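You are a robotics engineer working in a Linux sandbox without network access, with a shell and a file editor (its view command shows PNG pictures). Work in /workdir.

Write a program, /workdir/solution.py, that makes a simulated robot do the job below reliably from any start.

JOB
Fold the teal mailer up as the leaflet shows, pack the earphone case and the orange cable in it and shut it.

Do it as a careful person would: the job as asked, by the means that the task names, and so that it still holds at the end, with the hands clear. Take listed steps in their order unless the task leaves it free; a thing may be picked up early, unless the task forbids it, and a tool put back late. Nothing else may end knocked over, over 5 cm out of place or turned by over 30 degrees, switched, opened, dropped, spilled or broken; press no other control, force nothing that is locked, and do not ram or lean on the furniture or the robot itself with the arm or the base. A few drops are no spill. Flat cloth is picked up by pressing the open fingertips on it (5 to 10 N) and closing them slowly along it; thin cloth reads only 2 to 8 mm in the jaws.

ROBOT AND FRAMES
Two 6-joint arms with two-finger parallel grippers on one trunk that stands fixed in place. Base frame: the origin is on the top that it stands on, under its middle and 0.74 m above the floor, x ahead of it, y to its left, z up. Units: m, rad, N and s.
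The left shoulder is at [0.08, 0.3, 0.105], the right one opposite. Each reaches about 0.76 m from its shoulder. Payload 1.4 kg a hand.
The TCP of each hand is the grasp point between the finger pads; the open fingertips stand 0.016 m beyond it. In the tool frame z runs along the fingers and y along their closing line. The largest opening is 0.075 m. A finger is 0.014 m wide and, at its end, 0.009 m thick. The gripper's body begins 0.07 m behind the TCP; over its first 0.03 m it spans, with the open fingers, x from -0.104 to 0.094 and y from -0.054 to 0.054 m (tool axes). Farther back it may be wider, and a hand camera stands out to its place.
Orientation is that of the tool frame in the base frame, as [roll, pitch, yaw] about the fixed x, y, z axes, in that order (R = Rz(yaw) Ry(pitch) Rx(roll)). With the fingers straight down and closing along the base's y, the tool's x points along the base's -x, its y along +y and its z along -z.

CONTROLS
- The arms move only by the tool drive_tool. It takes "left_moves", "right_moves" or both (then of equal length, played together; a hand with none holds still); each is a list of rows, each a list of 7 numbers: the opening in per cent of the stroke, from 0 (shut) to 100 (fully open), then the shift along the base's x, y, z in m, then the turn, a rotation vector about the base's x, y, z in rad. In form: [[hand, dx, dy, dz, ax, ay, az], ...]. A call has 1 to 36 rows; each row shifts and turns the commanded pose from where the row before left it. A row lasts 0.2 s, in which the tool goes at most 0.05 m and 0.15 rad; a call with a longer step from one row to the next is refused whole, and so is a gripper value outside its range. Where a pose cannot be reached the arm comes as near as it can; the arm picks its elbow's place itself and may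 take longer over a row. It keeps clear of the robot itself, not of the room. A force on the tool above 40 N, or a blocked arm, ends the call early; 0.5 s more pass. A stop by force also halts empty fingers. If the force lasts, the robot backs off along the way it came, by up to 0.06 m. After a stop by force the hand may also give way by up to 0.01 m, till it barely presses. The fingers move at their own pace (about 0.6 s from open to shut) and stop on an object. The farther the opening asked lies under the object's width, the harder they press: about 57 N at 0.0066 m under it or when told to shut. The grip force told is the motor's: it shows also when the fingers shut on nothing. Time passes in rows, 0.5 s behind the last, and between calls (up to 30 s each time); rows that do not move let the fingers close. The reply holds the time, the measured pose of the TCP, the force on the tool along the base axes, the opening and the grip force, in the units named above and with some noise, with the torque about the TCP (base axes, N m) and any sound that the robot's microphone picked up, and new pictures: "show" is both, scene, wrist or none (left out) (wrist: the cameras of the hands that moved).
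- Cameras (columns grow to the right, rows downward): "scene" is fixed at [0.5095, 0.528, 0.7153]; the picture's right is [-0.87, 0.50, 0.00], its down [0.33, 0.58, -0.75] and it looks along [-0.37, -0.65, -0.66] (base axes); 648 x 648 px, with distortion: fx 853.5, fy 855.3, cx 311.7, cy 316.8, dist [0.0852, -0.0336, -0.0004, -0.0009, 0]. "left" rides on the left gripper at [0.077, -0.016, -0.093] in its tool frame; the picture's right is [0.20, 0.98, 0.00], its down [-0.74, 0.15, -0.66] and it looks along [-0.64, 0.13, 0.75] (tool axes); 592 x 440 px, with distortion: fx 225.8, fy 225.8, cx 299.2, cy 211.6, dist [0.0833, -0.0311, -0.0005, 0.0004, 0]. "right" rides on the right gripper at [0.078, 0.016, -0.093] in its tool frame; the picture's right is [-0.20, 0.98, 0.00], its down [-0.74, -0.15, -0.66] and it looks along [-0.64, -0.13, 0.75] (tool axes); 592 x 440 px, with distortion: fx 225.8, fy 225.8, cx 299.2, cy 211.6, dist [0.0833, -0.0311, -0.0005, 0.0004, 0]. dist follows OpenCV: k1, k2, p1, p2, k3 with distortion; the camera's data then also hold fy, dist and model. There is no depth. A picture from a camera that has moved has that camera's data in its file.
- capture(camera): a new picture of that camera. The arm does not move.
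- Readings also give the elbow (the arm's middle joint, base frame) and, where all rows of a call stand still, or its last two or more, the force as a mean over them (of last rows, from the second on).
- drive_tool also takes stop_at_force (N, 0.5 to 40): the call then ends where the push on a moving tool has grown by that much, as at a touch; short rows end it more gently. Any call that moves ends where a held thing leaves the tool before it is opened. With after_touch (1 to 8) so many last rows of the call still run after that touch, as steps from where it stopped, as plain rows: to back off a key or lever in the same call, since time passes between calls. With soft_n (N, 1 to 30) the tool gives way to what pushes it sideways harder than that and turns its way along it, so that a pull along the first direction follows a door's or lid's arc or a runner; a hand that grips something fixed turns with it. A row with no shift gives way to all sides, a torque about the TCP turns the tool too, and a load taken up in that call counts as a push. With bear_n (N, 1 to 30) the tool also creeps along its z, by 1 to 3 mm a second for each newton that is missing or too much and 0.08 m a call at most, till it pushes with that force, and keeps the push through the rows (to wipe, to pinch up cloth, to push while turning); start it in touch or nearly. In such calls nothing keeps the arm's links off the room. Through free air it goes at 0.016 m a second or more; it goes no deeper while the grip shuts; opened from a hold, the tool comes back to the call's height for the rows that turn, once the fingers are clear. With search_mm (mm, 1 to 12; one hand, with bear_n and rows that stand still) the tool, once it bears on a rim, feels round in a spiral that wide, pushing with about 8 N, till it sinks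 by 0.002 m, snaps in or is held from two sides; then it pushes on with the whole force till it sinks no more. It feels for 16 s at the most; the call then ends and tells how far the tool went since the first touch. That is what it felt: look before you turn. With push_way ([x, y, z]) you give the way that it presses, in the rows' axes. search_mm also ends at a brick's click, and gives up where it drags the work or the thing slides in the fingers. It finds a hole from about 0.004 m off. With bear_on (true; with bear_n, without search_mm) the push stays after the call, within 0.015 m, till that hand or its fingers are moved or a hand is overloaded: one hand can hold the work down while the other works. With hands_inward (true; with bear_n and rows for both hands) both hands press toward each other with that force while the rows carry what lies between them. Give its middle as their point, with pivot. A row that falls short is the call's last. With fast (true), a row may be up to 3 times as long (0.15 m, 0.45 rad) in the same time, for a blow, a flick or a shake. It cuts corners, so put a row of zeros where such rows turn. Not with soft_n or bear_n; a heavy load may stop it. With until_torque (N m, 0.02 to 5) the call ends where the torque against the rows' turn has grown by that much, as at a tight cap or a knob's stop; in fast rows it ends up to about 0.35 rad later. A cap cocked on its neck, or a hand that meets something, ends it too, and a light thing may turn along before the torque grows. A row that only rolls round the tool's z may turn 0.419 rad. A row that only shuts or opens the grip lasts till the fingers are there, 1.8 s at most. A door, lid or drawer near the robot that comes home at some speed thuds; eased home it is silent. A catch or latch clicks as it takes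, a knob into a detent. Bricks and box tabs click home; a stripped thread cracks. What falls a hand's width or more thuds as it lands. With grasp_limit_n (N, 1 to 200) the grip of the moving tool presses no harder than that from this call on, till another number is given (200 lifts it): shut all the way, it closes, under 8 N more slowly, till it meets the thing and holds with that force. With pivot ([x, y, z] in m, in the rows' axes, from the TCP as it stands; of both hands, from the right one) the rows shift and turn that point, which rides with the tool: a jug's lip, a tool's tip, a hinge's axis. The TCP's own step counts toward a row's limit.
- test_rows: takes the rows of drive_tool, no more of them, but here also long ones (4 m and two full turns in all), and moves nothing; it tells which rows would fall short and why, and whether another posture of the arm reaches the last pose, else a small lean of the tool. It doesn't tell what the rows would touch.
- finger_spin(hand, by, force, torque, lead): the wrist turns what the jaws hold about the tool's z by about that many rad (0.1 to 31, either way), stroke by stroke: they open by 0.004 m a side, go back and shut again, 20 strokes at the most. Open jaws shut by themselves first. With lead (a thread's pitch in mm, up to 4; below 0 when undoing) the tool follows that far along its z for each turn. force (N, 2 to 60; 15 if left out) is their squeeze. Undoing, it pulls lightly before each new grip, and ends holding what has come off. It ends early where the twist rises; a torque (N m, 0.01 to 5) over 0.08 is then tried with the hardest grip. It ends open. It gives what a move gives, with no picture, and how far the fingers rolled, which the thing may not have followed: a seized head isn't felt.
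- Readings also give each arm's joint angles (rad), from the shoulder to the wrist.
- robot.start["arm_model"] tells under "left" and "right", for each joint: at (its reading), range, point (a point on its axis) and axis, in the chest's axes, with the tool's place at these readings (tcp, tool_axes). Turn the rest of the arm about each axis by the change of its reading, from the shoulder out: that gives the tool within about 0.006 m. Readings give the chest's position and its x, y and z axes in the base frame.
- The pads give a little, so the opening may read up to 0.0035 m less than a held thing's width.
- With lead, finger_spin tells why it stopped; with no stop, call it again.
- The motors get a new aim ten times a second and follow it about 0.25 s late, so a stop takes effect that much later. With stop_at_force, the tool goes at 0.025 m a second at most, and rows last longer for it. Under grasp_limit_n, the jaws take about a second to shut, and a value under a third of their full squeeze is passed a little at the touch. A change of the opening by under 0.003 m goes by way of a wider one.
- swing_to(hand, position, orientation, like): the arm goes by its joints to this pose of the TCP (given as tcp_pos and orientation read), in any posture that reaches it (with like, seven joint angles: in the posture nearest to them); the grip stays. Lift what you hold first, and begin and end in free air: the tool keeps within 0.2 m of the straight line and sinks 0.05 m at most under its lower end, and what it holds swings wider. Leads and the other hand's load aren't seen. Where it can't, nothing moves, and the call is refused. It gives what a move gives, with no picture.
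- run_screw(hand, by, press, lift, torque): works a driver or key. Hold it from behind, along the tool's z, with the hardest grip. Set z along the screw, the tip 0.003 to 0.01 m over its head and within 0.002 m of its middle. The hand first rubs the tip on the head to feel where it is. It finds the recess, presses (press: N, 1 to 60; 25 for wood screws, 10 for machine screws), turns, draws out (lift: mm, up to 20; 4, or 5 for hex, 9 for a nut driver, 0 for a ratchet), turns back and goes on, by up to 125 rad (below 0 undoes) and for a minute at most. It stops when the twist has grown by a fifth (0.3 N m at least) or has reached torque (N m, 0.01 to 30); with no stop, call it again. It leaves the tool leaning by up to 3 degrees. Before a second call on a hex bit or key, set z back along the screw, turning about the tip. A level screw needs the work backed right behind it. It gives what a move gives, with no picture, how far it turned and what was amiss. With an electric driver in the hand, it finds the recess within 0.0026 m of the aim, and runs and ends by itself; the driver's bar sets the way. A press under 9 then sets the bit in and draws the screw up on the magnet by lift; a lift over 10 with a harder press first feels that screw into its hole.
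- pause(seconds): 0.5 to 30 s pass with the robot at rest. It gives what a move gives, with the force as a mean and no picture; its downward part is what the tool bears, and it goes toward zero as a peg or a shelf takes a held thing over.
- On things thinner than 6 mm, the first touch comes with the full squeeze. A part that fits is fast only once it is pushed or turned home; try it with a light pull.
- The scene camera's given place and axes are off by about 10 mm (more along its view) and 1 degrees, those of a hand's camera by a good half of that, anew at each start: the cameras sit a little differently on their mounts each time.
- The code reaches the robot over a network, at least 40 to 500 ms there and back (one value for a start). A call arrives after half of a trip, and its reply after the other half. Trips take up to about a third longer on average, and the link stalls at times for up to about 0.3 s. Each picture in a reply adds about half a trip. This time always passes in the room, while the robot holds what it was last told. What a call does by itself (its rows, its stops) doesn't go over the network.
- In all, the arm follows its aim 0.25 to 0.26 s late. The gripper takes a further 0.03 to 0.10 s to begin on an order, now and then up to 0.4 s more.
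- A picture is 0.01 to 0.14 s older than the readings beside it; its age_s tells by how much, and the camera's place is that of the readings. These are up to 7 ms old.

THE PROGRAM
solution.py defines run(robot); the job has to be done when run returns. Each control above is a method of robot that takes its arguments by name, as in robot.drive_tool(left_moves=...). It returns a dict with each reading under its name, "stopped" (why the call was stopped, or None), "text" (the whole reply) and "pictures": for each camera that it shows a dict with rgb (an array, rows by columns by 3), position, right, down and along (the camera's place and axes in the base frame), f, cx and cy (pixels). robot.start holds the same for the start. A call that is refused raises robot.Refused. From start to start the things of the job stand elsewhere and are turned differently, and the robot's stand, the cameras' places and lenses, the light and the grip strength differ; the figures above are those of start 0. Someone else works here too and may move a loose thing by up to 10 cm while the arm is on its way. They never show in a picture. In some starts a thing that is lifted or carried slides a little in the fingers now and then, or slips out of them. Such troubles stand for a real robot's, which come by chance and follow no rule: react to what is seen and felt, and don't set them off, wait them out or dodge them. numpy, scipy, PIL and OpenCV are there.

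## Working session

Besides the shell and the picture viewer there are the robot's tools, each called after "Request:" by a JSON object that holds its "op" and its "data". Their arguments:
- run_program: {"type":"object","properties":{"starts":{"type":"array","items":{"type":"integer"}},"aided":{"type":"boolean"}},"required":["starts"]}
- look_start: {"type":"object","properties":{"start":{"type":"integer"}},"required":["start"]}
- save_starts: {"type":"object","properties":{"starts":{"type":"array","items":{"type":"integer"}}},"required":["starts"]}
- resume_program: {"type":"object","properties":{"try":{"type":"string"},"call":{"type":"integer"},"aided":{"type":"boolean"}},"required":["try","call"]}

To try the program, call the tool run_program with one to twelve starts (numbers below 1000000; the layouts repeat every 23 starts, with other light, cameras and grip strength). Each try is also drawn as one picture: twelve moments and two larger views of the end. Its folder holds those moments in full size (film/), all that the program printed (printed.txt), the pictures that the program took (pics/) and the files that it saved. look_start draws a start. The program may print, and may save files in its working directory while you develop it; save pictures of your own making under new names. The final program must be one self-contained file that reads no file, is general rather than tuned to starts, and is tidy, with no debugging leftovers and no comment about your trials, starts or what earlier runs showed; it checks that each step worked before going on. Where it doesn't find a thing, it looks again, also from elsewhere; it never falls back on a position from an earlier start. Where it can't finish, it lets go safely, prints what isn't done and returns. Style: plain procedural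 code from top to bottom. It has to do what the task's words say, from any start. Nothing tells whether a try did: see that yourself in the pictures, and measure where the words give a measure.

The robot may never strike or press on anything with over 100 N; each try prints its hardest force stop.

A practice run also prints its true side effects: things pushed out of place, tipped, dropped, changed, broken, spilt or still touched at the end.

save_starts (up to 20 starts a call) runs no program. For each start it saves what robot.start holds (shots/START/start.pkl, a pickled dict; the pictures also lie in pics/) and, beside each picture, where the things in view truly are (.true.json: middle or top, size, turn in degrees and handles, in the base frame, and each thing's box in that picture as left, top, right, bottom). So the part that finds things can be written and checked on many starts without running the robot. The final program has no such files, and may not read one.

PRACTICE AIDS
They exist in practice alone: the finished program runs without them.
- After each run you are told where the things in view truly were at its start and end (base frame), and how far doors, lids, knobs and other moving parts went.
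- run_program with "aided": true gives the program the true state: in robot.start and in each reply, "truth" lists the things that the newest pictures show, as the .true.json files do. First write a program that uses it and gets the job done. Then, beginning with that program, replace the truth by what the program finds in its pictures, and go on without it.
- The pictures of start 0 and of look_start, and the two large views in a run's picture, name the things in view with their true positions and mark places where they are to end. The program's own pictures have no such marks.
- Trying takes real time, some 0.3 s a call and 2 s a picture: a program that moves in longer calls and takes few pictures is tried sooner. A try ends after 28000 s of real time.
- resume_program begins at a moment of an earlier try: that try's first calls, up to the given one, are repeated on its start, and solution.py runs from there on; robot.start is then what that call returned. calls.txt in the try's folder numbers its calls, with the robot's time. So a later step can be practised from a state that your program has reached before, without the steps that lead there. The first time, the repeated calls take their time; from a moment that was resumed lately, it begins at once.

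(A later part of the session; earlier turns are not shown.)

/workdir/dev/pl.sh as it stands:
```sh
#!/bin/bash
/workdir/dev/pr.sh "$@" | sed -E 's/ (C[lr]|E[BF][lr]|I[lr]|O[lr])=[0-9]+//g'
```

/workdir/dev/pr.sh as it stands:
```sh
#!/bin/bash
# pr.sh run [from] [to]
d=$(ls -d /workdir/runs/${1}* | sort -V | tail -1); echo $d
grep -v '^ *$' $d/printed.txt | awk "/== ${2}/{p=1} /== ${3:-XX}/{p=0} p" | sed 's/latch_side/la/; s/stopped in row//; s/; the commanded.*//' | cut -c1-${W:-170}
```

```bash
cd /workdir; for r in 57 70 71; do W=170 dev/pl.sh 095_start$r lift earsL | grep -v REACH | head -48; done
```

```text
/workdir/runs/095_start57
== lift 71 t84
[72] lift_lid:11 l(104,61,28) e(0,1,3) w0 r(-163,-140,46) e(-2,1,0) w75 | 335,33,0  
[73] lift_lid:13 l(101,63,-11) e(0,2,7) w0 | 337,33,-1 tilt12 
[74] lift_lid:14 r(-164,-92,48) e(0,1,2) w75 | 337,33,-1 tilt12 
[75] lift_lid:15 l(4,61,44) e(-2,1,-1) w0 | 336,33,-1 tilt8 
[76] press_down:2 l(3,63,0) e(-3,3,-2) w0 | 336,33,-1  B=7 L=3 Wr=10
[77] lift_lid:17 r(-105,-160,102) e(-1,1,1) w75 | 335,33,-1  B=45 Wr=9
[78] lift_lid:20 l(13,168,123) e(-1,1,-2) w75 r(26,-164,126) e(0,-1,1) w75 | 335,32,-2  
[82] LOOK lift_lid:21 335,32,-2 B=45 F=-2 Wr=9 || off 1,1,1  [0.94]
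== back 82 t115
[83] raise_back:7 l(12,115,27) e(-1,3,2) w0 r(-114,-82,97) e(2,-1,3) w75 | 335,32,-2  L=1
[84] press_down:2 l(15,118,-1) e(0,5,-3) w0 f26 | 335,32,-1  
[85] raise_back:9 r(50,-73,52) e(-10,-4,7) w75 | 342,31,2  B=142 EBl=-9 EBr=-9 L=12 Wr=29
[86] raise_back:11 r(-80,-158,116) e(-2,1,0) w75 | 343,31,2  B=72 EBl=-1 EBr=-1 Wr=12
[87] raise_back:13 l(23,167,124) e(0,1,-1) w75 r(5,-162,126) e(0,1,1) w75 | 342,30,2  
[91] LOOK raise_back:14 342,30,2 B=72 F=-2 Wr=12 || off 1,1,0  [0.93]
== front 91 t143
[92] raise_front:8 l(-15,-13,28) e(-2,1,3) w0 r(141,-50,21) e(1,-2,1) w0 | 342,30,2  L=1
[93] press_down:2 l(-19,-10,0) e(-5,5,-2) w0 | 342,30,2  
[94] raise_front:11 r(118,-34,-25) e(6,0,3) w0 | 342,30,2  
[95] raise_front:12 r(25,-36,27) e(9,-2,-3) w0 | 342,30,2  EFl=-16 EFr=-16 F=143
[96] push_home:4 r(25,-36,26) e(14,-2,6) w0 | 342,30,2  EFl=-19 EFr=-19
[97] push_home:4 r(22,-36,22) e(11,-2,2) w0 | 342,30,2  EFl=-27 EFr=-27 F=147
[98] push_home:4 r(20,-37,18) e(8,-3,-3) w0 | 342,30,2  EFl=-39 EFr=-35 F=150
[100] raise_front:16 r(88,-32,94) e(-1,1,2) w0 | 342,30,2  EFl=-22 EFr=-18 F=90
[101] raise_front:18 l(19,167,123) e(-1,1,-2) w75 r(22,-163,125) e(0,1,0) w75 | 342,30,2  
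[105] LOOK raise_front:20 342,30,2 B=71 EFl=-22 EFr=-18 F=89 Wr=12 || off 0,0,0  [0.89]
== setback 105 t182
[106] set_back:9 l(-31,93,27) e(1,3,2) w0 r(-115,-170,45) e(0,1,3) w0 | 365,61,-1 tilt15 B=56 EFl=-17
[107] press_down:2 l(-31,97,0) e(4,6,-2) w0 | 368,61,-1  B=51 Wr=9
[108] set_back:12 r(-122,-97,42) e(-1,-1,0) w0 | 368,61,-1  L=-1
[109] set_back:13 r(-16,-94,33) e(16,-3,18) w0 | 368,61,-1  B=141 EBl=-46 EBr=-7 Wl=-22 Wr=10
[111] set_back:16 r(-110,-95,48) e(0,1,2) w0 | 368,61,-1  B=138 EBl=-44 EBr=-12 L=2 Wl=-4
[112] set_back:18 r(-17,-230,101) e(-2,0,1) w0 | 368,61,-1  
   HEARD thud, thud
[113] set_back:19 l(-427,-237,125) e(-1,-1,0) w75 r(-173,-447,127) e(0,1,2) w75 | 816,40,-48 tilt84 
LOOK FAILED set_back:20 [-0.14, -0.06]
Trouble in setting the back wall upright: the mailer is not seen lying as it should
[118] withdraw:20 l(-559,-243,140) e(0,0,0) w75 r(-131,-630,142) e(-1,3,2) w75 | 816,40,-48 tilt84 
Trouble in setting the back wall upright: the mailer is not seen lying as it should
[123] withdraw:16 r(-127,-633,230) e(0,1,-2) w75 | 816,40,-48 tilt84 
[129] withdraw:19 r(-235,-751,226) e(0,0,0) w75 | 816,40,-48 tilt84 
[134] withdraw:20 l(-560,-243,140) e(0,0,0) w75 r(-197,-699,184) e(-66,-65,44) w75 | 816,40,-48 tilt84 
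Trouble in setting the back wall upright: the mailer is not seen lying as it should
[139] withdraw:16 r(-209,-739,253) e(2,6,0) w75 | 816,40,-48 tilt84 
[145] withdraw:19 r(-278,-763,249) e(0,0,0) w75 | 816,40,-48 tilt84 
[150] withdraw:20 l(-560,-244,140) e(0,0,0) w75 r(-210,-699,192) e(-80,-65,52) w75 | 816,40,-48 tilt84 
/workdir/runs/095_start70
== lift 51 t63
[52] lift_lid:11 l(104,61,28) e(0,1,3) w0 r(-161,-140,45) e(0,0,0) w75 | 344,36,-2  
[53] lift_lid:13 l(102,61,-13) e(0,1,5) w0 | 347,36,-2 tilt15 F=-2
[54] lift_lid:14 r(-166,-90,47) e(1,0,1) w75 | 347,36,-2 tilt15 
[55] lift_lid:15 l(3,60,43) e(-2,0,-2) w0 | 346,36,-3 tilt7 
[56] press_down:2 l(4,63,1) e(-1,3,-1) w0 f24 | 346,36,-3  B=6 L=2 Wr=10
[57] lift_lid:17 r(-108,-160,99) e(-2,1,-3) w75 | 346,36,-3  B=46
[58] lift_lid:20 l(13,167,122) e(-2,1,-3) w75 r(20,-164,125) e(0,0,0) w75 | 346,35,-3  
[62] LOOK lift_lid:21 346,35,-3 B=45 F=-2 Wr=8 || off -1,1,0  [0.93]
== back 62 t94
[63] raise_back:7 l(12,115,26) e(-1,2,1) w0 r(-117,-81,96) e(1,0,2) w75 | 346,35,-3  L=1
[64] press_down:2 l(13,117,0) e(1,5,-2) w0 f26 | 346,35,-3  
[65] raise_back:9 r(48,-73,53) e(-9,-4,8) w75 | 355,35,1  B=142 EBl=-9 EBr=-9 L=9 Wr=26
[66] raise_back:11 r(-82,-157,114) e(-1,1,-2) w75 | 355,35,1  B=72 EBl=-1 Wr=11
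[67] raise_back:13 l(18,167,122) e(-3,1,-3) w74 r(-1,-163,125) e(0,0,0) w75 | 355,34,1  
[71] LOOK raise_back:14 355,34,1 B=71 F=-2 Wr=11 || off -1,0,1  [0.92]
== front 71 t123
[72] raise_front:8 l(-17,-13,25) e(-2,2,0) w0 r(139,-52,21) e(1,-3,1) w0 | 355,34,1  L=1
[73] press_down:2 l(-18,-11,2) e(-3,4,0) w0 | 355,34,1  
[74] raise_front:11 r(115,-35,-27) e(6,-1,1) w0 | 355,34,1  
[75] raise_front:12 r(25,-36,26) e(11,-1,-4) w0 | 355,34,1  EFl=-15 EFr=-15 F=142
[76] push_home:4 r(26,-36,26) e(16,-1,6) w0 | 355,34,1  EFl=-18 EFr=-18
[77] push_home:4 r(22,-36,21) e(13,-1,0) w0 | 355,34,1  EFl=-25 EFr=-25 F=146
[78] push_home:4 r(20,-37,16) e(10,-3,-5) w0 | 355,34,1  EFl=-38 EFr=-36 F=150
[80] raise_front:16 r(88,-34,92) e(0,0,0) w0 | 354,34,1  EFl=-22 EFr=-18 F=90
[81] raise_front:18 l(19,167,121) e(0,2,-4) w75 r(22,-165,121) e(0,0,-4) w75 | 354,34,1  
[85] LOOK raise_front:20 354,34,1 B=71 EFl=-22 EFr=-18 F=89 Wr=11 || off -1,0,0  [0.89]
== setback 85 t163
[86] set_back:9 l(-34,93,26) e(2,3,1) w0 r(-117,-173,43) e(0,0,1) w0 | 381,65,-2 tilt16 B=54 EFl=-17
[87] press_down:2 l(-36,96,0) e(3,4,-2) w0 f25 | 384,63,-2  B=51 Wr=8
[88] set_back:12 r(-123,-98,40) e(1,-2,-2) w0 | 384,63,-2  L=-1
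[89] set_back:13 r(-18,-96,31) e(18,-6,16) w0 | 384,63,-2  B=142 EBl=-50 EBr=-8 Wl=-5 Wr=10
[91] set_back:16 r(-114,-96,44) e(0,-1,-2) w0 | 384,63,-2  B=135 EBl=-44 EBr=-6 L=2 Wl=-1
[92] set_back:18 r(-17,-230,100) e(0,0,0) w0 | 384,63,-2  
   HEARD thud
[93] set_back:19 l(-661,610,120) e(1,2,-5) w75 r(-888,370,125) e(0,1,0) w75 | 1266,242,45 tilt80 
LOOK FAILED set_back:20 [-3.27, 0.0]
Trouble in setting the back wall upright: the mailer is not seen lying as it should
[98] withdraw:20 l(-673,748,139) e(0,-1,-1) w75 r(-1082,341,139) e(3,0,-1) w75 | 1266,242,45 tilt80 
Trouble in setting the back wall upright: the mailer is not seen lying as it should
[103] withdraw:20 l(-673,748,139) e(0,-1,-1) w75 r(-1083,341,139) e(2,0,-1) w75 | 1266,242,45 tilt80 
Trouble in setting the back wall upright: the mailer is not seen lying as it should
[108] withdraw:20 l(-673,748,139) e(0,-1,-1) w75 r(-1083,341,139) e(2,0,-1) w75 | 1266,242,45 tilt80 
Trouble in setting the back wall upright: the mailer is not seen lying as it should
[113] withdraw:20 l(-673,748,139) e(0,-1,-1) w75 r(-1083,341,139) e(2,0,-1) w75 | 1266,242,45 tilt80 
Trouble in setting the back wall upright: the mailer is not seen lying as it should
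[118] withdraw:20 l(-673,748,139) e(0,-1,-1) w75 r(-1083,341,139) e(2,0,-1) w75 | 1266,242,45 tilt80 
/workdir/runs/095_start71
== lift 67 t78
[68] lift_lid:11 l(104,60,29) e(0,0,4) w0 r(-162,-140,46) e(0,0,0) w75 | 348,31,0  
[69] lift_lid:13 l(100,61,-14) e(1,-1,6) w0 | 352,31,-1 tilt14 
[70] lift_lid:14 r(-166,-93,47) e(0,0,2) w75 | 352,31,-1 tilt14 
[71] lift_lid:15 l(3,60,43) e(0,0,-2) w0 | 351,31,-1 tilt8 
[72] press_down:2 l(2,61,1) e(-2,1,-1) w0 | 351,31,-1  B=7 L=3 Wr=10
[73] lift_lid:17 r(-105,-162,100) e(-2,2,-1) w75 | 350,31,-2  B=46
[74] lift_lid:20 l(11,166,124) e(-1,-1,-1) w75 r(23,-161,125) e(-1,2,0) w75 | 350,30,-2  
[78] LOOK lift_lid:21 350,30,-2 B=46 Wr=9 || off 0,1,1  [0.95]
== back 78 t108
[79] raise_back:7 l(13,114,26) e(0,1,1) w0 r(-116,-83,95) e(-1,-2,1) w75 | 350,30,-2  L=1
[80] press_down:2 l(13,116,0) e(0,4,-2) w0 f27 | 350,30,-2  
[81] raise_back:9 r(47,-74,54) e(-9,-4,9) w75 | 360,29,3  B=142 EBl=-9 EBr=-8 L=9 Wr=29
[82] raise_back:11 r(-85,-157,114) e(-2,0,-1) w75 | 360,29,3  B=72 EBl=-1 EBr=-0 Wr=12
[83] raise_back:13 l(22,167,123) e(-1,0,-2) w75 r(-4,-162,126) e(-1,0,1) w75 | 360,27,3  
[87] LOOK raise_back:14 360,27,3 B=71 Wr=12 || off 0,1,0  [0.94]
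== front 87 t137
[88] raise_front:8 l(-15,-13,25) e(0,1,0) w0 r(138,-50,22) e(-1,-2,2) w0 | 360,27,3  L=1
[89] press_down:2 l(-17,-11,4) e(-2,3,2) w0 | 360,27,3  
[90] raise_front:11 r(117,-34,-28) e(7,-1,0) w0 | 360,27,3  F=-3
[91] raise_front:12 r(24,-36,25) e(9,-2,-4) w0 | 360,27,3  EFl=-15 EFr=-15 F=142
[92] push_home:4 r(25,-35,26) e(14,-1,6) w0 | 360,27,3  EFl=-18 EFr=-18
[93] push_home:4 r(23,-36,22) e(12,-2,1) w0 | 360,27,3  EFl=-26 EFr=-26 F=146
[94] push_home:4 r(20,-37,17) e(10,-3,-3) w0 | 360,27,3  EFl=-35 EFr=-35 F=149
[96] raise_front:16 r(88,-32,93) e(-1,2,0) w0 | 359,27,3  EFl=-20 EFr=-18 F=89
[97] raise_front:18 l(21,165,123) e(0,-1,-2) w75 r(21,-162,121) e(-2,2,-4) w75 | 359,27,3  
[101] LOOK raise_front:20 359,27,3 B=71 EFl=-20 EFr=-18 F=89 Wr=12 || off 0,0,0  [0.91]
== setback 101 t176
[102] set_back:9 l(-35,91,27) e(1,2,2) w0 r(-115,-172,43) e(-1,1,1) w0 | 385,59,-1 tilt17 B=54 EFl=-15
[103] press_down:2 l(-37,96,1) e(3,4,-1) w0 f24 | 388,57,-1  B=51
[104] set_back:12 r(-123,-97,41) e(-1,0,-1) w0 | 388,57,-1  L=-1
[105] set_back:13 r(-17,-95,31) e(18,-4,16) w0 | 388,58,0  B=143 EBl=-50 EBr=-13 Wl=-5
[107] set_back:16 r(-113,-94,45) e(1,1,-1) w0 | 388,58,0  B=135 EBl=-44 EBr=-8 L=2
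[108] set_back:18 r(-17,-230,99) e(-3,-1,-1) w0 | 388,57,-1  Wl=-3
   HEARD thud, thud
[109] set_back:19 l(-385,-349,123) e(-1,-1,-2) w75 r(-74,-460,126) e(-1,0,1) w75 | 840,-23,-67 tilt81 
LOOK FAILED set_back:20 [-2.49, -0.06]
Trouble in setting the back wall upright: the mailer is not seen lying as it should
[114] withdraw:20 l(-514,-410,141) e(1,1,1) w75 r(14,-636,139) e(-4,2,-1) w75 | 840,-23,-67 tilt81 
Trouble in setting the back wall upright: the mailer is not seen lying as it should
[119] withdraw:16 r(18,-638,224) e(-2,1,-5) w75 | 840,-23,-67 tilt81 
[125] withdraw:19 r(-148,-901,232) e(0,0,0) w75 | 840,-23,-67 tilt81 
[131] withdraw:20 l(-515,-411,139) e(0,0,0) w75 r(-94,-784,190) e(0,0,0) w75 | 840,-23,-67 tilt81 
Trouble in setting the back wall upright: right hand out of reach, approached as far as the arm can: row 1 (row 1: joint 4 at its end (1 is at the shoulder); short by 0.0
[132] withdraw:16 r(-65,-808,256) e(-12,7,0) w75 | 840,-23,-67 tilt81 
[133] withdraw:19 r(-241,-967,349) e(4,142,94) w75 | 840,-23,-67 tilt81 
[139] withdraw:20 l(-515,-411,140) e(0,0,0) w75 r(16,-640,140) e(-2,-2,0) w75 | 840,-23,-67 tilt81 
```

```bash
cd /workdir; for r in 40 63; do W=170 dev/pl.sh 095_start$r edge earsL | grep -v REACH | head -75; done
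```

```text
/workdir/runs/095_start40
== edge 31 t40
[32] drag:16 l(81,171,69) e(-1,3,-1) w0 r(81,-167,71) e(-1,1,1) w0 | 158,-101,22  
[36] LOOK drag:17 158,-101,22  || off 0,0,0  [0.95]
[37] drag:20 l(81,168,-3) e(-1,0,9) w0 r(83,-167,-3) e(2,1,9) w0 | 158,-101,22  
[38] drag:22 l(82,160,-2) e(-2,31,3) w0 r(82,-148,-2) e(2,-14,3) w0 | 157,-100,23  
[39] carry:6 l(97,146,-8) e(-8,14,2) w0 r(82,-148,-9) e(-2,-16,2) w0 | 302,23,9  EFr=-4 F=-2
[40] drag:25 l(106,172,67) e(-1,3,-3) w0 r(82,-174,68) e(2,-4,-2) w0 | 303,24,9  EFr=-1
[44] LOOK drag:26 303,24,9 F=-2 || off 0,1,-1  [0.95]
[45] drag:16 l(84,170,69) e(0,2,-1) w0 r(80,-170,70) e(1,-2,0) w0 | 303,24,9  
[49] LOOK drag:17 303,24,9 F=-2 || off 0,0,-1  [0.95]
[50] drag:20 l(84,169,-10) e(0,3,2) w0 r(81,-170,-8) e(1,-1,4) w0 | 303,24,9  
[51] drag:22 l(84,145,-12) e(-1,15,0) w0 r(81,-148,-11) e(-1,-14,1) w0 | 302,25,9  
[52] carry:6 l(84,145,-12) e(-7,14,0) w0 r(82,-149,-13) e(-1,-16,-1) w0 | 303,30,6  EFl=-2 EFr=-5
[53] drag:25 l(87,174,66) e(-1,3,-4) w0 r(85,-172,67) e(1,-2,-3) w0 | 304,30,5  EFr=-1
[57] LOOK drag:26 304,30,5 EFl=-2 || off 0,0,0  [0.95]
[58] calibrate:3 l(-40,110,108) e(1,0,-2) w75 r(-36,-108,110) e(3,1,0) w75 | 304,30,5  
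[62] calibrate:3 l(-1,133,58) e(-1,1,1) w50 r(1,-131,59) e(0,0,2) w50 | 304,30,5  
[66] calibrate:3 l(-30,201,70) e(1,0,0) w75 r(-28,-198,71) e(2,1,1) w75 | 304,30,5  
[70] calibrate:3 l(-2,151,60) e(-1,0,0) w75 r(2,-149,61) e(1,0,1) w75 | 304,30,5  
[74] calibrate:3 l(-3,200,99) e(-2,0,-1) w75 r(1,-198,101) e(1,1,1) w75 | 304,30,5  
FIT 0.94
CAL [305.1  27.1   5.4] [296.  31.   6.] edge 325.84000000000003 [ 1.1  0.2 -0.4 -2.8  0.4 -0.8] [-1.  -0.2  0.6 -1.3 -0.4 -2.7] [-7.1  4.5 -2.8  0.4  0.6  1.2]
[78] calibrate_at_edge:7 l(18,165,124) e(-2,0,-1) w75 r(21,-165,126) e(1,0,1) w75 | 305,27,5  
== lift 78 t105
[79] drag:16 l(80,168,70) e(-2,0,0) w0 r(83,-166,72) e(1,2,2) w0 | 305,27,5  
[83] LOOK drag:17 305,27,5 EFl=-2 || off 0,0,0  [0.96]
[84] drag:20 l(81,168,-10) e(-2,0,2) w0 r(83,-165,-7) e(0,2,5) w0 | 305,27,5  
[85] drag:22 l(82,147,-12) e(-4,15,0) w0 r(80,-147,-11) e(-1,-15,1) w0 | 304,26,6  
[86] carry:6 l(81,147,-12) e(-5,14,0) w0 r(82,-147,-10) e(-3,-16,2) w0 | 345,31,0  
[87] drag:25 l(85,174,65) e(-1,3,-5) w0 r(86,-171,71) e(3,-1,1) w0 | 346,31,0  
[91] LOOK drag:26 346,31,0 EFl=-2 || off 1,0,0  [0.95]
[92] lift_lid:11 l(104,61,28) e(-1,1,3) w0 r(-159,-138,46) e(2,2,1) w75 | 346,31,0  
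[93] lift_lid:13 l(102,60,-27) e(-1,0,3) w0 | 348,31,0 tilt16 
[94] lift_lid:14 r(-165,-88,48) e(1,2,3) w75 | 349,31,0 tilt16 
[95] lift_lid:15 l(-26,70,44) e(0,0,-1) w0 | 349,32,0 tilt11 
[96] press_down:2 l(-26,72,1) e(-1,1,-1) w0 f24 | 349,31,0 tilt1 B=6 L=3 Wr=9
[97] lift_lid:17 r(-189,-111,102) e(-1,2,1) w75 | 375,43,21  B=30 L=1 Wr=7
[98] lift_lid:20 l(47,147,124) e(-1,1,-1) w75 r(-69,-162,126) e(1,0,1) w75 | 374,42,21  
[102] LOOK lift_lid:21 374,42,21 B=29 Wr=7 || off 0,-1,-1  [0.94]
Trouble in lifting the lid: the lid has not come up
[103] withdraw:16 l(52,163,210) e(-2,0,-3) w75 | 374,42,21  
[104] withdraw:16 r(-75,-175,211) e(1,2,-3) w75 | 374,42,21  
[105] withdraw:19 l(43,208,209) e(0,0,-1) w75 | 374,42,21  
[106] withdraw:19 r(-62,-209,214) e(1,1,2) w75 | 374,42,21  
[107] withdraw:20 l(-16,272,141) e(1,0,1) w75 r(-226,-268,141) e(2,0,1) w75 | 374,42,21  
[112] regroup:7 l(20,167,126) e(-2,3,1) w75 r(19,-167,128) e(1,-2,3) w75 | 374,42,21  
[116] LOOK regroup:8 374,42,21 B=29 Wr=7 || off 0,0,-1  [0.94]
[117] drag:16 l(83,167,71) e(-2,0,1) w0 r(81,-167,74) e(1,2,4) w0 | 374,42,21  
[121] LOOK drag:17 374,42,21 B=29 || off 0,1,-1  [0.96]
[122] drag:20 l(82,167,-9) e(-2,-1,3) w0 r(81,-167,-9) e(1,2,3) w0 | 374,42,21  
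[123] drag:22 l(81,149,-12) e(-4,15,0) w0 r(83,-146,-10) e(0,-16,2) w0 | 374,39,21 tilt1 
[124] carry:6 l(82,148,-11) e(-2,15,1) w0 r(80,-146,-16) e(-2,-15,-4) w0 | 345,31,0 tilt2 EFr=-6 F=-0
[125] drag:25 l(82,173,65) e(-2,3,-5) w0 r(82,-168,67) e(0,2,-3) w0 | 345,32,0  B=28 EFr=-1
[129] LOOK drag:26 345,32,0 B=28 || off 0,0,0  [0.96]
[130] lift_lid:11 l(104,59,29) e(-1,0,4) w0 r(-162,-138,47) e(1,2,1) w75 | 345,32,0  
[131] lift_lid:13 l(103,59,-24) e(0,0,6) w0 | 347,32,0 tilt14 B=18 L=-1 Wr=3
[132] lift_lid:14 r(-162,-95,48) e(1,2,3) w75 | 347,34,-2 tilt14 B=20
[133] lift_lid:15 l(-27,66,44) e(-2,-1,-1) w0 | 347,34,-2  B=22
[134] press_down:2 l(-26,69,1) e(-1,2,-1) w0 f24 | 347,34,-2  
[135] lift_lid:17 r(-155,-139,102) e(0,1,1) w75 | 363,40,11  B=37 L=1 Wr=7
[136] lift_lid:20 l(32,155,123) e(-2,1,-2) w75 r(-31,-168,125) e(1,1,0) w75 | 363,39,11  
[140] LOOK lift_lid:21 363,39,11 B=36 Wr=7 || off 0,-1,0  [0.94]
== back 140 t239
[141] drag:16 l(81,167,72) e(-1,0,2) w0 r(81,-168,73) e(0,2,3) w0 | 363,39,11  
[145] LOOK drag:17 363,39,11 B=36 Wr=7 || off 0,0,0  [0.96]
[146] drag:20 l(82,167,-8) e(-1,-1,4) w0 r(82,-166,-9) e(1,2,3) w0 | 363,39,11  
[147] drag:22 l(83,146,-11) e(-4,14,1) w0 r(80,-148,-11) e(-1,-16,1) w0 | 362,37,12 tilt1 EFl=-1
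[148] carry:6 l(83,146,-13) e(-3,15,-1) w0 r(80,-147,-14) e(-2,-15,-2) w0 | 305,31,5 tilt1 B=35 EFl=-4 EFr=-6
[149] drag:25 l(84,174,67) e(-2,4,-3) w0 r(82,-171,68) e(1,0,-2) w0 | 305,31,5  EFl=-1 EFr=-2
[153] LOOK drag:26 305,31,5 B=35 EFr=-2 Wr=7 || off 0,0,-1  [0.95]
[154] raise_back:7 l(14,114,27) e(-1,2,2) w0 r(-133,-76,82) e(2,2,2) w75 | 305,31,5  
[155] press_down:2 l(16,117,0) e(0,4,-2) w0 f26 | 305,30,5  
[156] raise_back:9 r(45,-75,51) e(-11,-5,6) w75 | 314,31,9  B=142 EBl=-9 EBr=-9 L=13 Wr=26
[157] raise_back:11 r(-84,-155,116) e(0,2,1) w75 | 314,31,9  B=73 EBl=-1 Wr=10
/workdir/runs/095_start63
== edge 31 t43
[32] drag:16 l(83,171,69) e(1,3,-1) w0 r(79,-168,70) e(-3,0,0) w0 | 158,-99,23  
[36] LOOK drag:17 158,-99,23  || off -1,-1,0  [0.96]
[37] drag:20 l(81,167,-2) e(0,0,10) w0 r(81,-167,-5) e(0,2,7) w0 | 158,-99,23  
[38] drag:22 l(79,163,0) e(-3,33,4) w0 r(83,-149,-4) e(2,-15,4) w0 | 157,-98,23  
[39] carry:6 l(120,131,-8) e(-6,9,1) w0 r(84,-150,-9) e(-3,-12,2) w0 | 289,22,14  EFr=-2
[40] drag:25 l(136,155,66) e(1,1,-4) w0 r(80,-183,69) e(1,-1,-1) w0 | 288,26,15  
[44] LOOK drag:26 288,26,15 EFr=-2 || off 0,-1,0  [0.93]
[45] drag:16 l(84,167,68) e(2,0,-2) w0 r(82,-171,72) e(0,-2,2) w0 | 288,26,15  
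[49] LOOK drag:17 288,26,15 EFr=-2 || off 1,-2,0  [0.93]
[50] drag:20 l(84,166,-5) e(1,0,7) w0 r(81,-171,-7) e(0,-1,5) w0 | 288,26,15  
[51] drag:22 l(86,146,-3) e(-1,21,4) w0 r(80,-148,-10) e(-1,-9,2) w0 | 285,29,16  
[52] carry:6 l(88,146,-3) e(-29,26,8) w0 r(81,-149,-12) e(-2,-8,0) w0 | 290,28,13  EFr=-4
[53] drag:25 l(121,155,67) e(-1,-2,-3) w0 r(77,-182,68) e(-1,-3,-2) w0 | 290,28,13  EFr=-1
[57] LOOK drag:26 290,28,13  || off 0,0,0  [0.91]
[58] drag:16 l(83,170,70) e(1,2,0) w0 r(82,-168,72) e(0,0,2) w0 | 290,28,13  
[62] LOOK drag:17 290,28,13  || off 1,-1,0  [0.93]
[63] drag:20 l(85,166,-4) e(2,0,8) w0 r(82,-169,-8) e(0,1,4) w0 | 290,28,13  
[64] drag:22 l(86,144,-4) e(0,17,2) w0 r(80,-149,-10) e(-1,-13,2) w0 | 288,29,14  
[65] carry:6 l(86,147,-7) e(-19,21,4) w0 r(82,-148,-14) e(-3,-11,-2) w0 | 295,29,10  EFr=-5 F=-2
[66] drag:25 l(105,169,67) e(2,3,-3) w0 r(82,-175,66) e(-1,-2,-4) w0 | 297,29,9  EFr=-1
[70] LOOK drag:26 297,29,9 F=-2 || off 1,0,0  [0.93]
[71] drag:16 l(85,170,69) e(2,3,-1) w0 r(82,-170,69) e(0,-1,-1) w0 | 297,29,9  
[75] LOOK drag:17 297,29,9 F=-2 || off 2,-1,0  [0.93]
[76] drag:20 l(85,169,-11) e(1,2,1) w0 r(83,-169,-7) e(0,1,5) w0 | 297,29,9  
[77] drag:22 l(84,146,-11) e(-2,16,1) w0 r(83,-149,-10) e(-1,-15,2) w0 | 295,29,9  
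[78] carry:6 l(86,145,-13) e(-6,16,-1) w0 r(81,-150,-11) e(-4,-15,1) w0 | 301,32,7  EFl=-2
[79] drag:25 l(91,169,66) e(-1,2,-4) w0 r(84,-174,67) e(0,-1,-3) w0 | 302,32,7  
[83] LOOK drag:26 302,32,7 F=-2 || off 1,0,0  [0.93]
Trouble in laying the mailer at the table's edge: the mailer does not come to the table's edge
[84] withdraw:16 l(92,169,151) e(1,0,-4) w25 | 302,32,7  
[85] withdraw:16 r(84,-173,156) e(-1,1,-2) w25 | 302,32,7  
[86] withdraw:19 l(44,209,151) e(2,0,0) w25 | 302,32,7  
[87] withdraw:19 r(40,-209,157) e(1,1,2) w25 | 302,32,7  
[88] withdraw:20 l(-9,262,139) e(3,1,-1) w75 r(-78,-315,141) e(0,0,1) w75 | 302,32,7  
[93] regroup:7 l(18,166,124) e(-2,2,-1) w75 r(20,-168,128) e(1,-1,3) w75 | 302,32,7  
[97] LOOK regroup:8 302,32,7 F=-2 || off 1,-3,0  [0.95]
[98] calibrate:3 l(-39,107,111) e(0,0,1) w75 r(-41,-111,112) e(0,1,2) w75 | 302,32,7  
[102] calibrate:3 l(0,129,57) e(-1,0,-1) w50 r(-1,-133,58) e(-1,2,0) w50 | 302,32,7  
[106] calibrate:3 l(-27,198,71) e(2,1,1) w75 r(-32,-202,69) e(-1,1,-1) w75 | 302,32,7  
[110] calibrate:3 l(2,147,59) e(1,0,-1) w75 r(-2,-151,60) e(-1,2,0) w75 | 302,32,7  
[114] calibrate:3 l(0,198,100) e(-1,1,0) w75 r(-1,-202,100) e(-1,1,0) w75 | 302,32,7  
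FIT 0.94
CAL [303.7  27.1   5.8] [294.  30.   7.] edge 326.08 [ 0.9  0.4 -0.8 -2.5  0.5 -1.1] [-1.2 -0.1  0.7 -1.4 -0.4 -2.4] [ 0.7  5.9 33.8  0.6  1.2  0.6]
[118] calibrate_at_edge:7 l(19,166,125) e(-1,1,0) w75 r(20,-165,125) e(0,0,0) w75 | 304,27,6  
== lift 118 t180
[119] drag:16 l(81,167,71) e(-1,-1,1) w0 r(81,-166,72) e(-1,2,2) w0 | 304,27,6  
[123] LOOK drag:17 304,27,6 F=-2 || off 0,1,0  [0.93]
[124] drag:20 l(81,167,-10) e(0,-2,2) w0 r(81,-165,-8) e(-1,2,4) w0 | 304,27,6  
[125] drag:22 l(80,149,-12) e(-3,17,0) w0 r(81,-148,-10) e(-3,-16,2) w0 | 302,27,6  
[126] carry:6 l(80,149,-12) e(-4,16,0) w0 r(81,-148,-10) e(-4,-17,2) w0 | 346,31,0  
[127] drag:25 l(83,173,67) e(0,2,-3) w0 r(84,-172,66) e(1,-4,-4) w0 | 348,31,0  
[131] LOOK drag:26 348,31,0 EFl=-2 || off -1,1,1  [0.91]
[132] lift_lid:11 l(104,63,27) e(1,1,2) w0 r(-160,-140,47) e(2,0,2) w75 | 348,31,0  
[133] lift_lid:13 l(102,62,-25) e(2,0,5) w0 | 350,31,0 tilt15 
[134] lift_lid:14 r(-164,-90,47) e(1,0,1) w75 | 350,31,0 tilt15 
[135] lift_lid:15 l(-26,72,44) e(1,0,-1) w0 | 350,31,0 tilt10 
[136] press_down:2 l(-26,73,0) e(0,2,-2) w0 | 350,31,0 tilt1 B=6 L=2 Wr=9
[137] lift_lid:17 r(-186,-112,101) e(-1,2,-1) w75 | 376,43,20  B=30 L=1 Wr=6
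[138] lift_lid:20 l(44,148,124) e(0,-1,-1) w75 r(-67,-161,125) e(0,1,0) w75 | 375,43,20  
[142] LOOK lift_lid:21 375,43,20 B=29 Wr=6 || off 0,0,0  [0.93]
Trouble in lifting the lid: the lid has not come up
[143] withdraw:16 l(51,164,208) e(0,0,-4) w75 | 375,43,20  
[144] withdraw:16 r(-72,-176,210) e(0,2,-3) w75 | 375,43,20  
[145] withdraw:19 l(42,209,207) e(2,-1,-1) w75 | 375,43,20  
[146] withdraw:19 r(-61,-209,209) e(-1,1,0) w75 | 375,43,20  
[147] withdraw:20 l(-23,271,140) e(2,-1,0) w75 r(-222,-273,140) e(-1,1,0) w75 | 375,43,20  
[152] regroup:7 l(18,167,125) e(-2,1,0) w75 r(20,-165,126) e(0,-2,1) w75 | 375,43,20  
[156] LOOK regroup:8 375,43,20 B=29 Wr=6 || off 0,1,0  [0.94]
[157] drag:16 l(82,167,72) e(0,-2,2) w0 r(81,-166,71) e(-1,1,1) w0 | 375,43,20  
[161] LOOK drag:17 375,43,20 B=29 || off -1,2,0  [0.92]
[162] drag:20 l(82,168,-9) e(0,-2,3) w0 r(83,-166,-8) e(0,0,4) w0 | 375,43,20  
[163] drag:22 l(84,150,-12) e(-1,14,0) w0 r(79,-147,-11) e(-2,-18,1) w0 | 375,40,21 tilt1 
[164] carry:6 l(82,150,-11) e(0,16,1) w0 r(80,-147,-17) e(-3,-17,-5) w0 | 346,30,0 tilt2 EFr=-6 F=0
```

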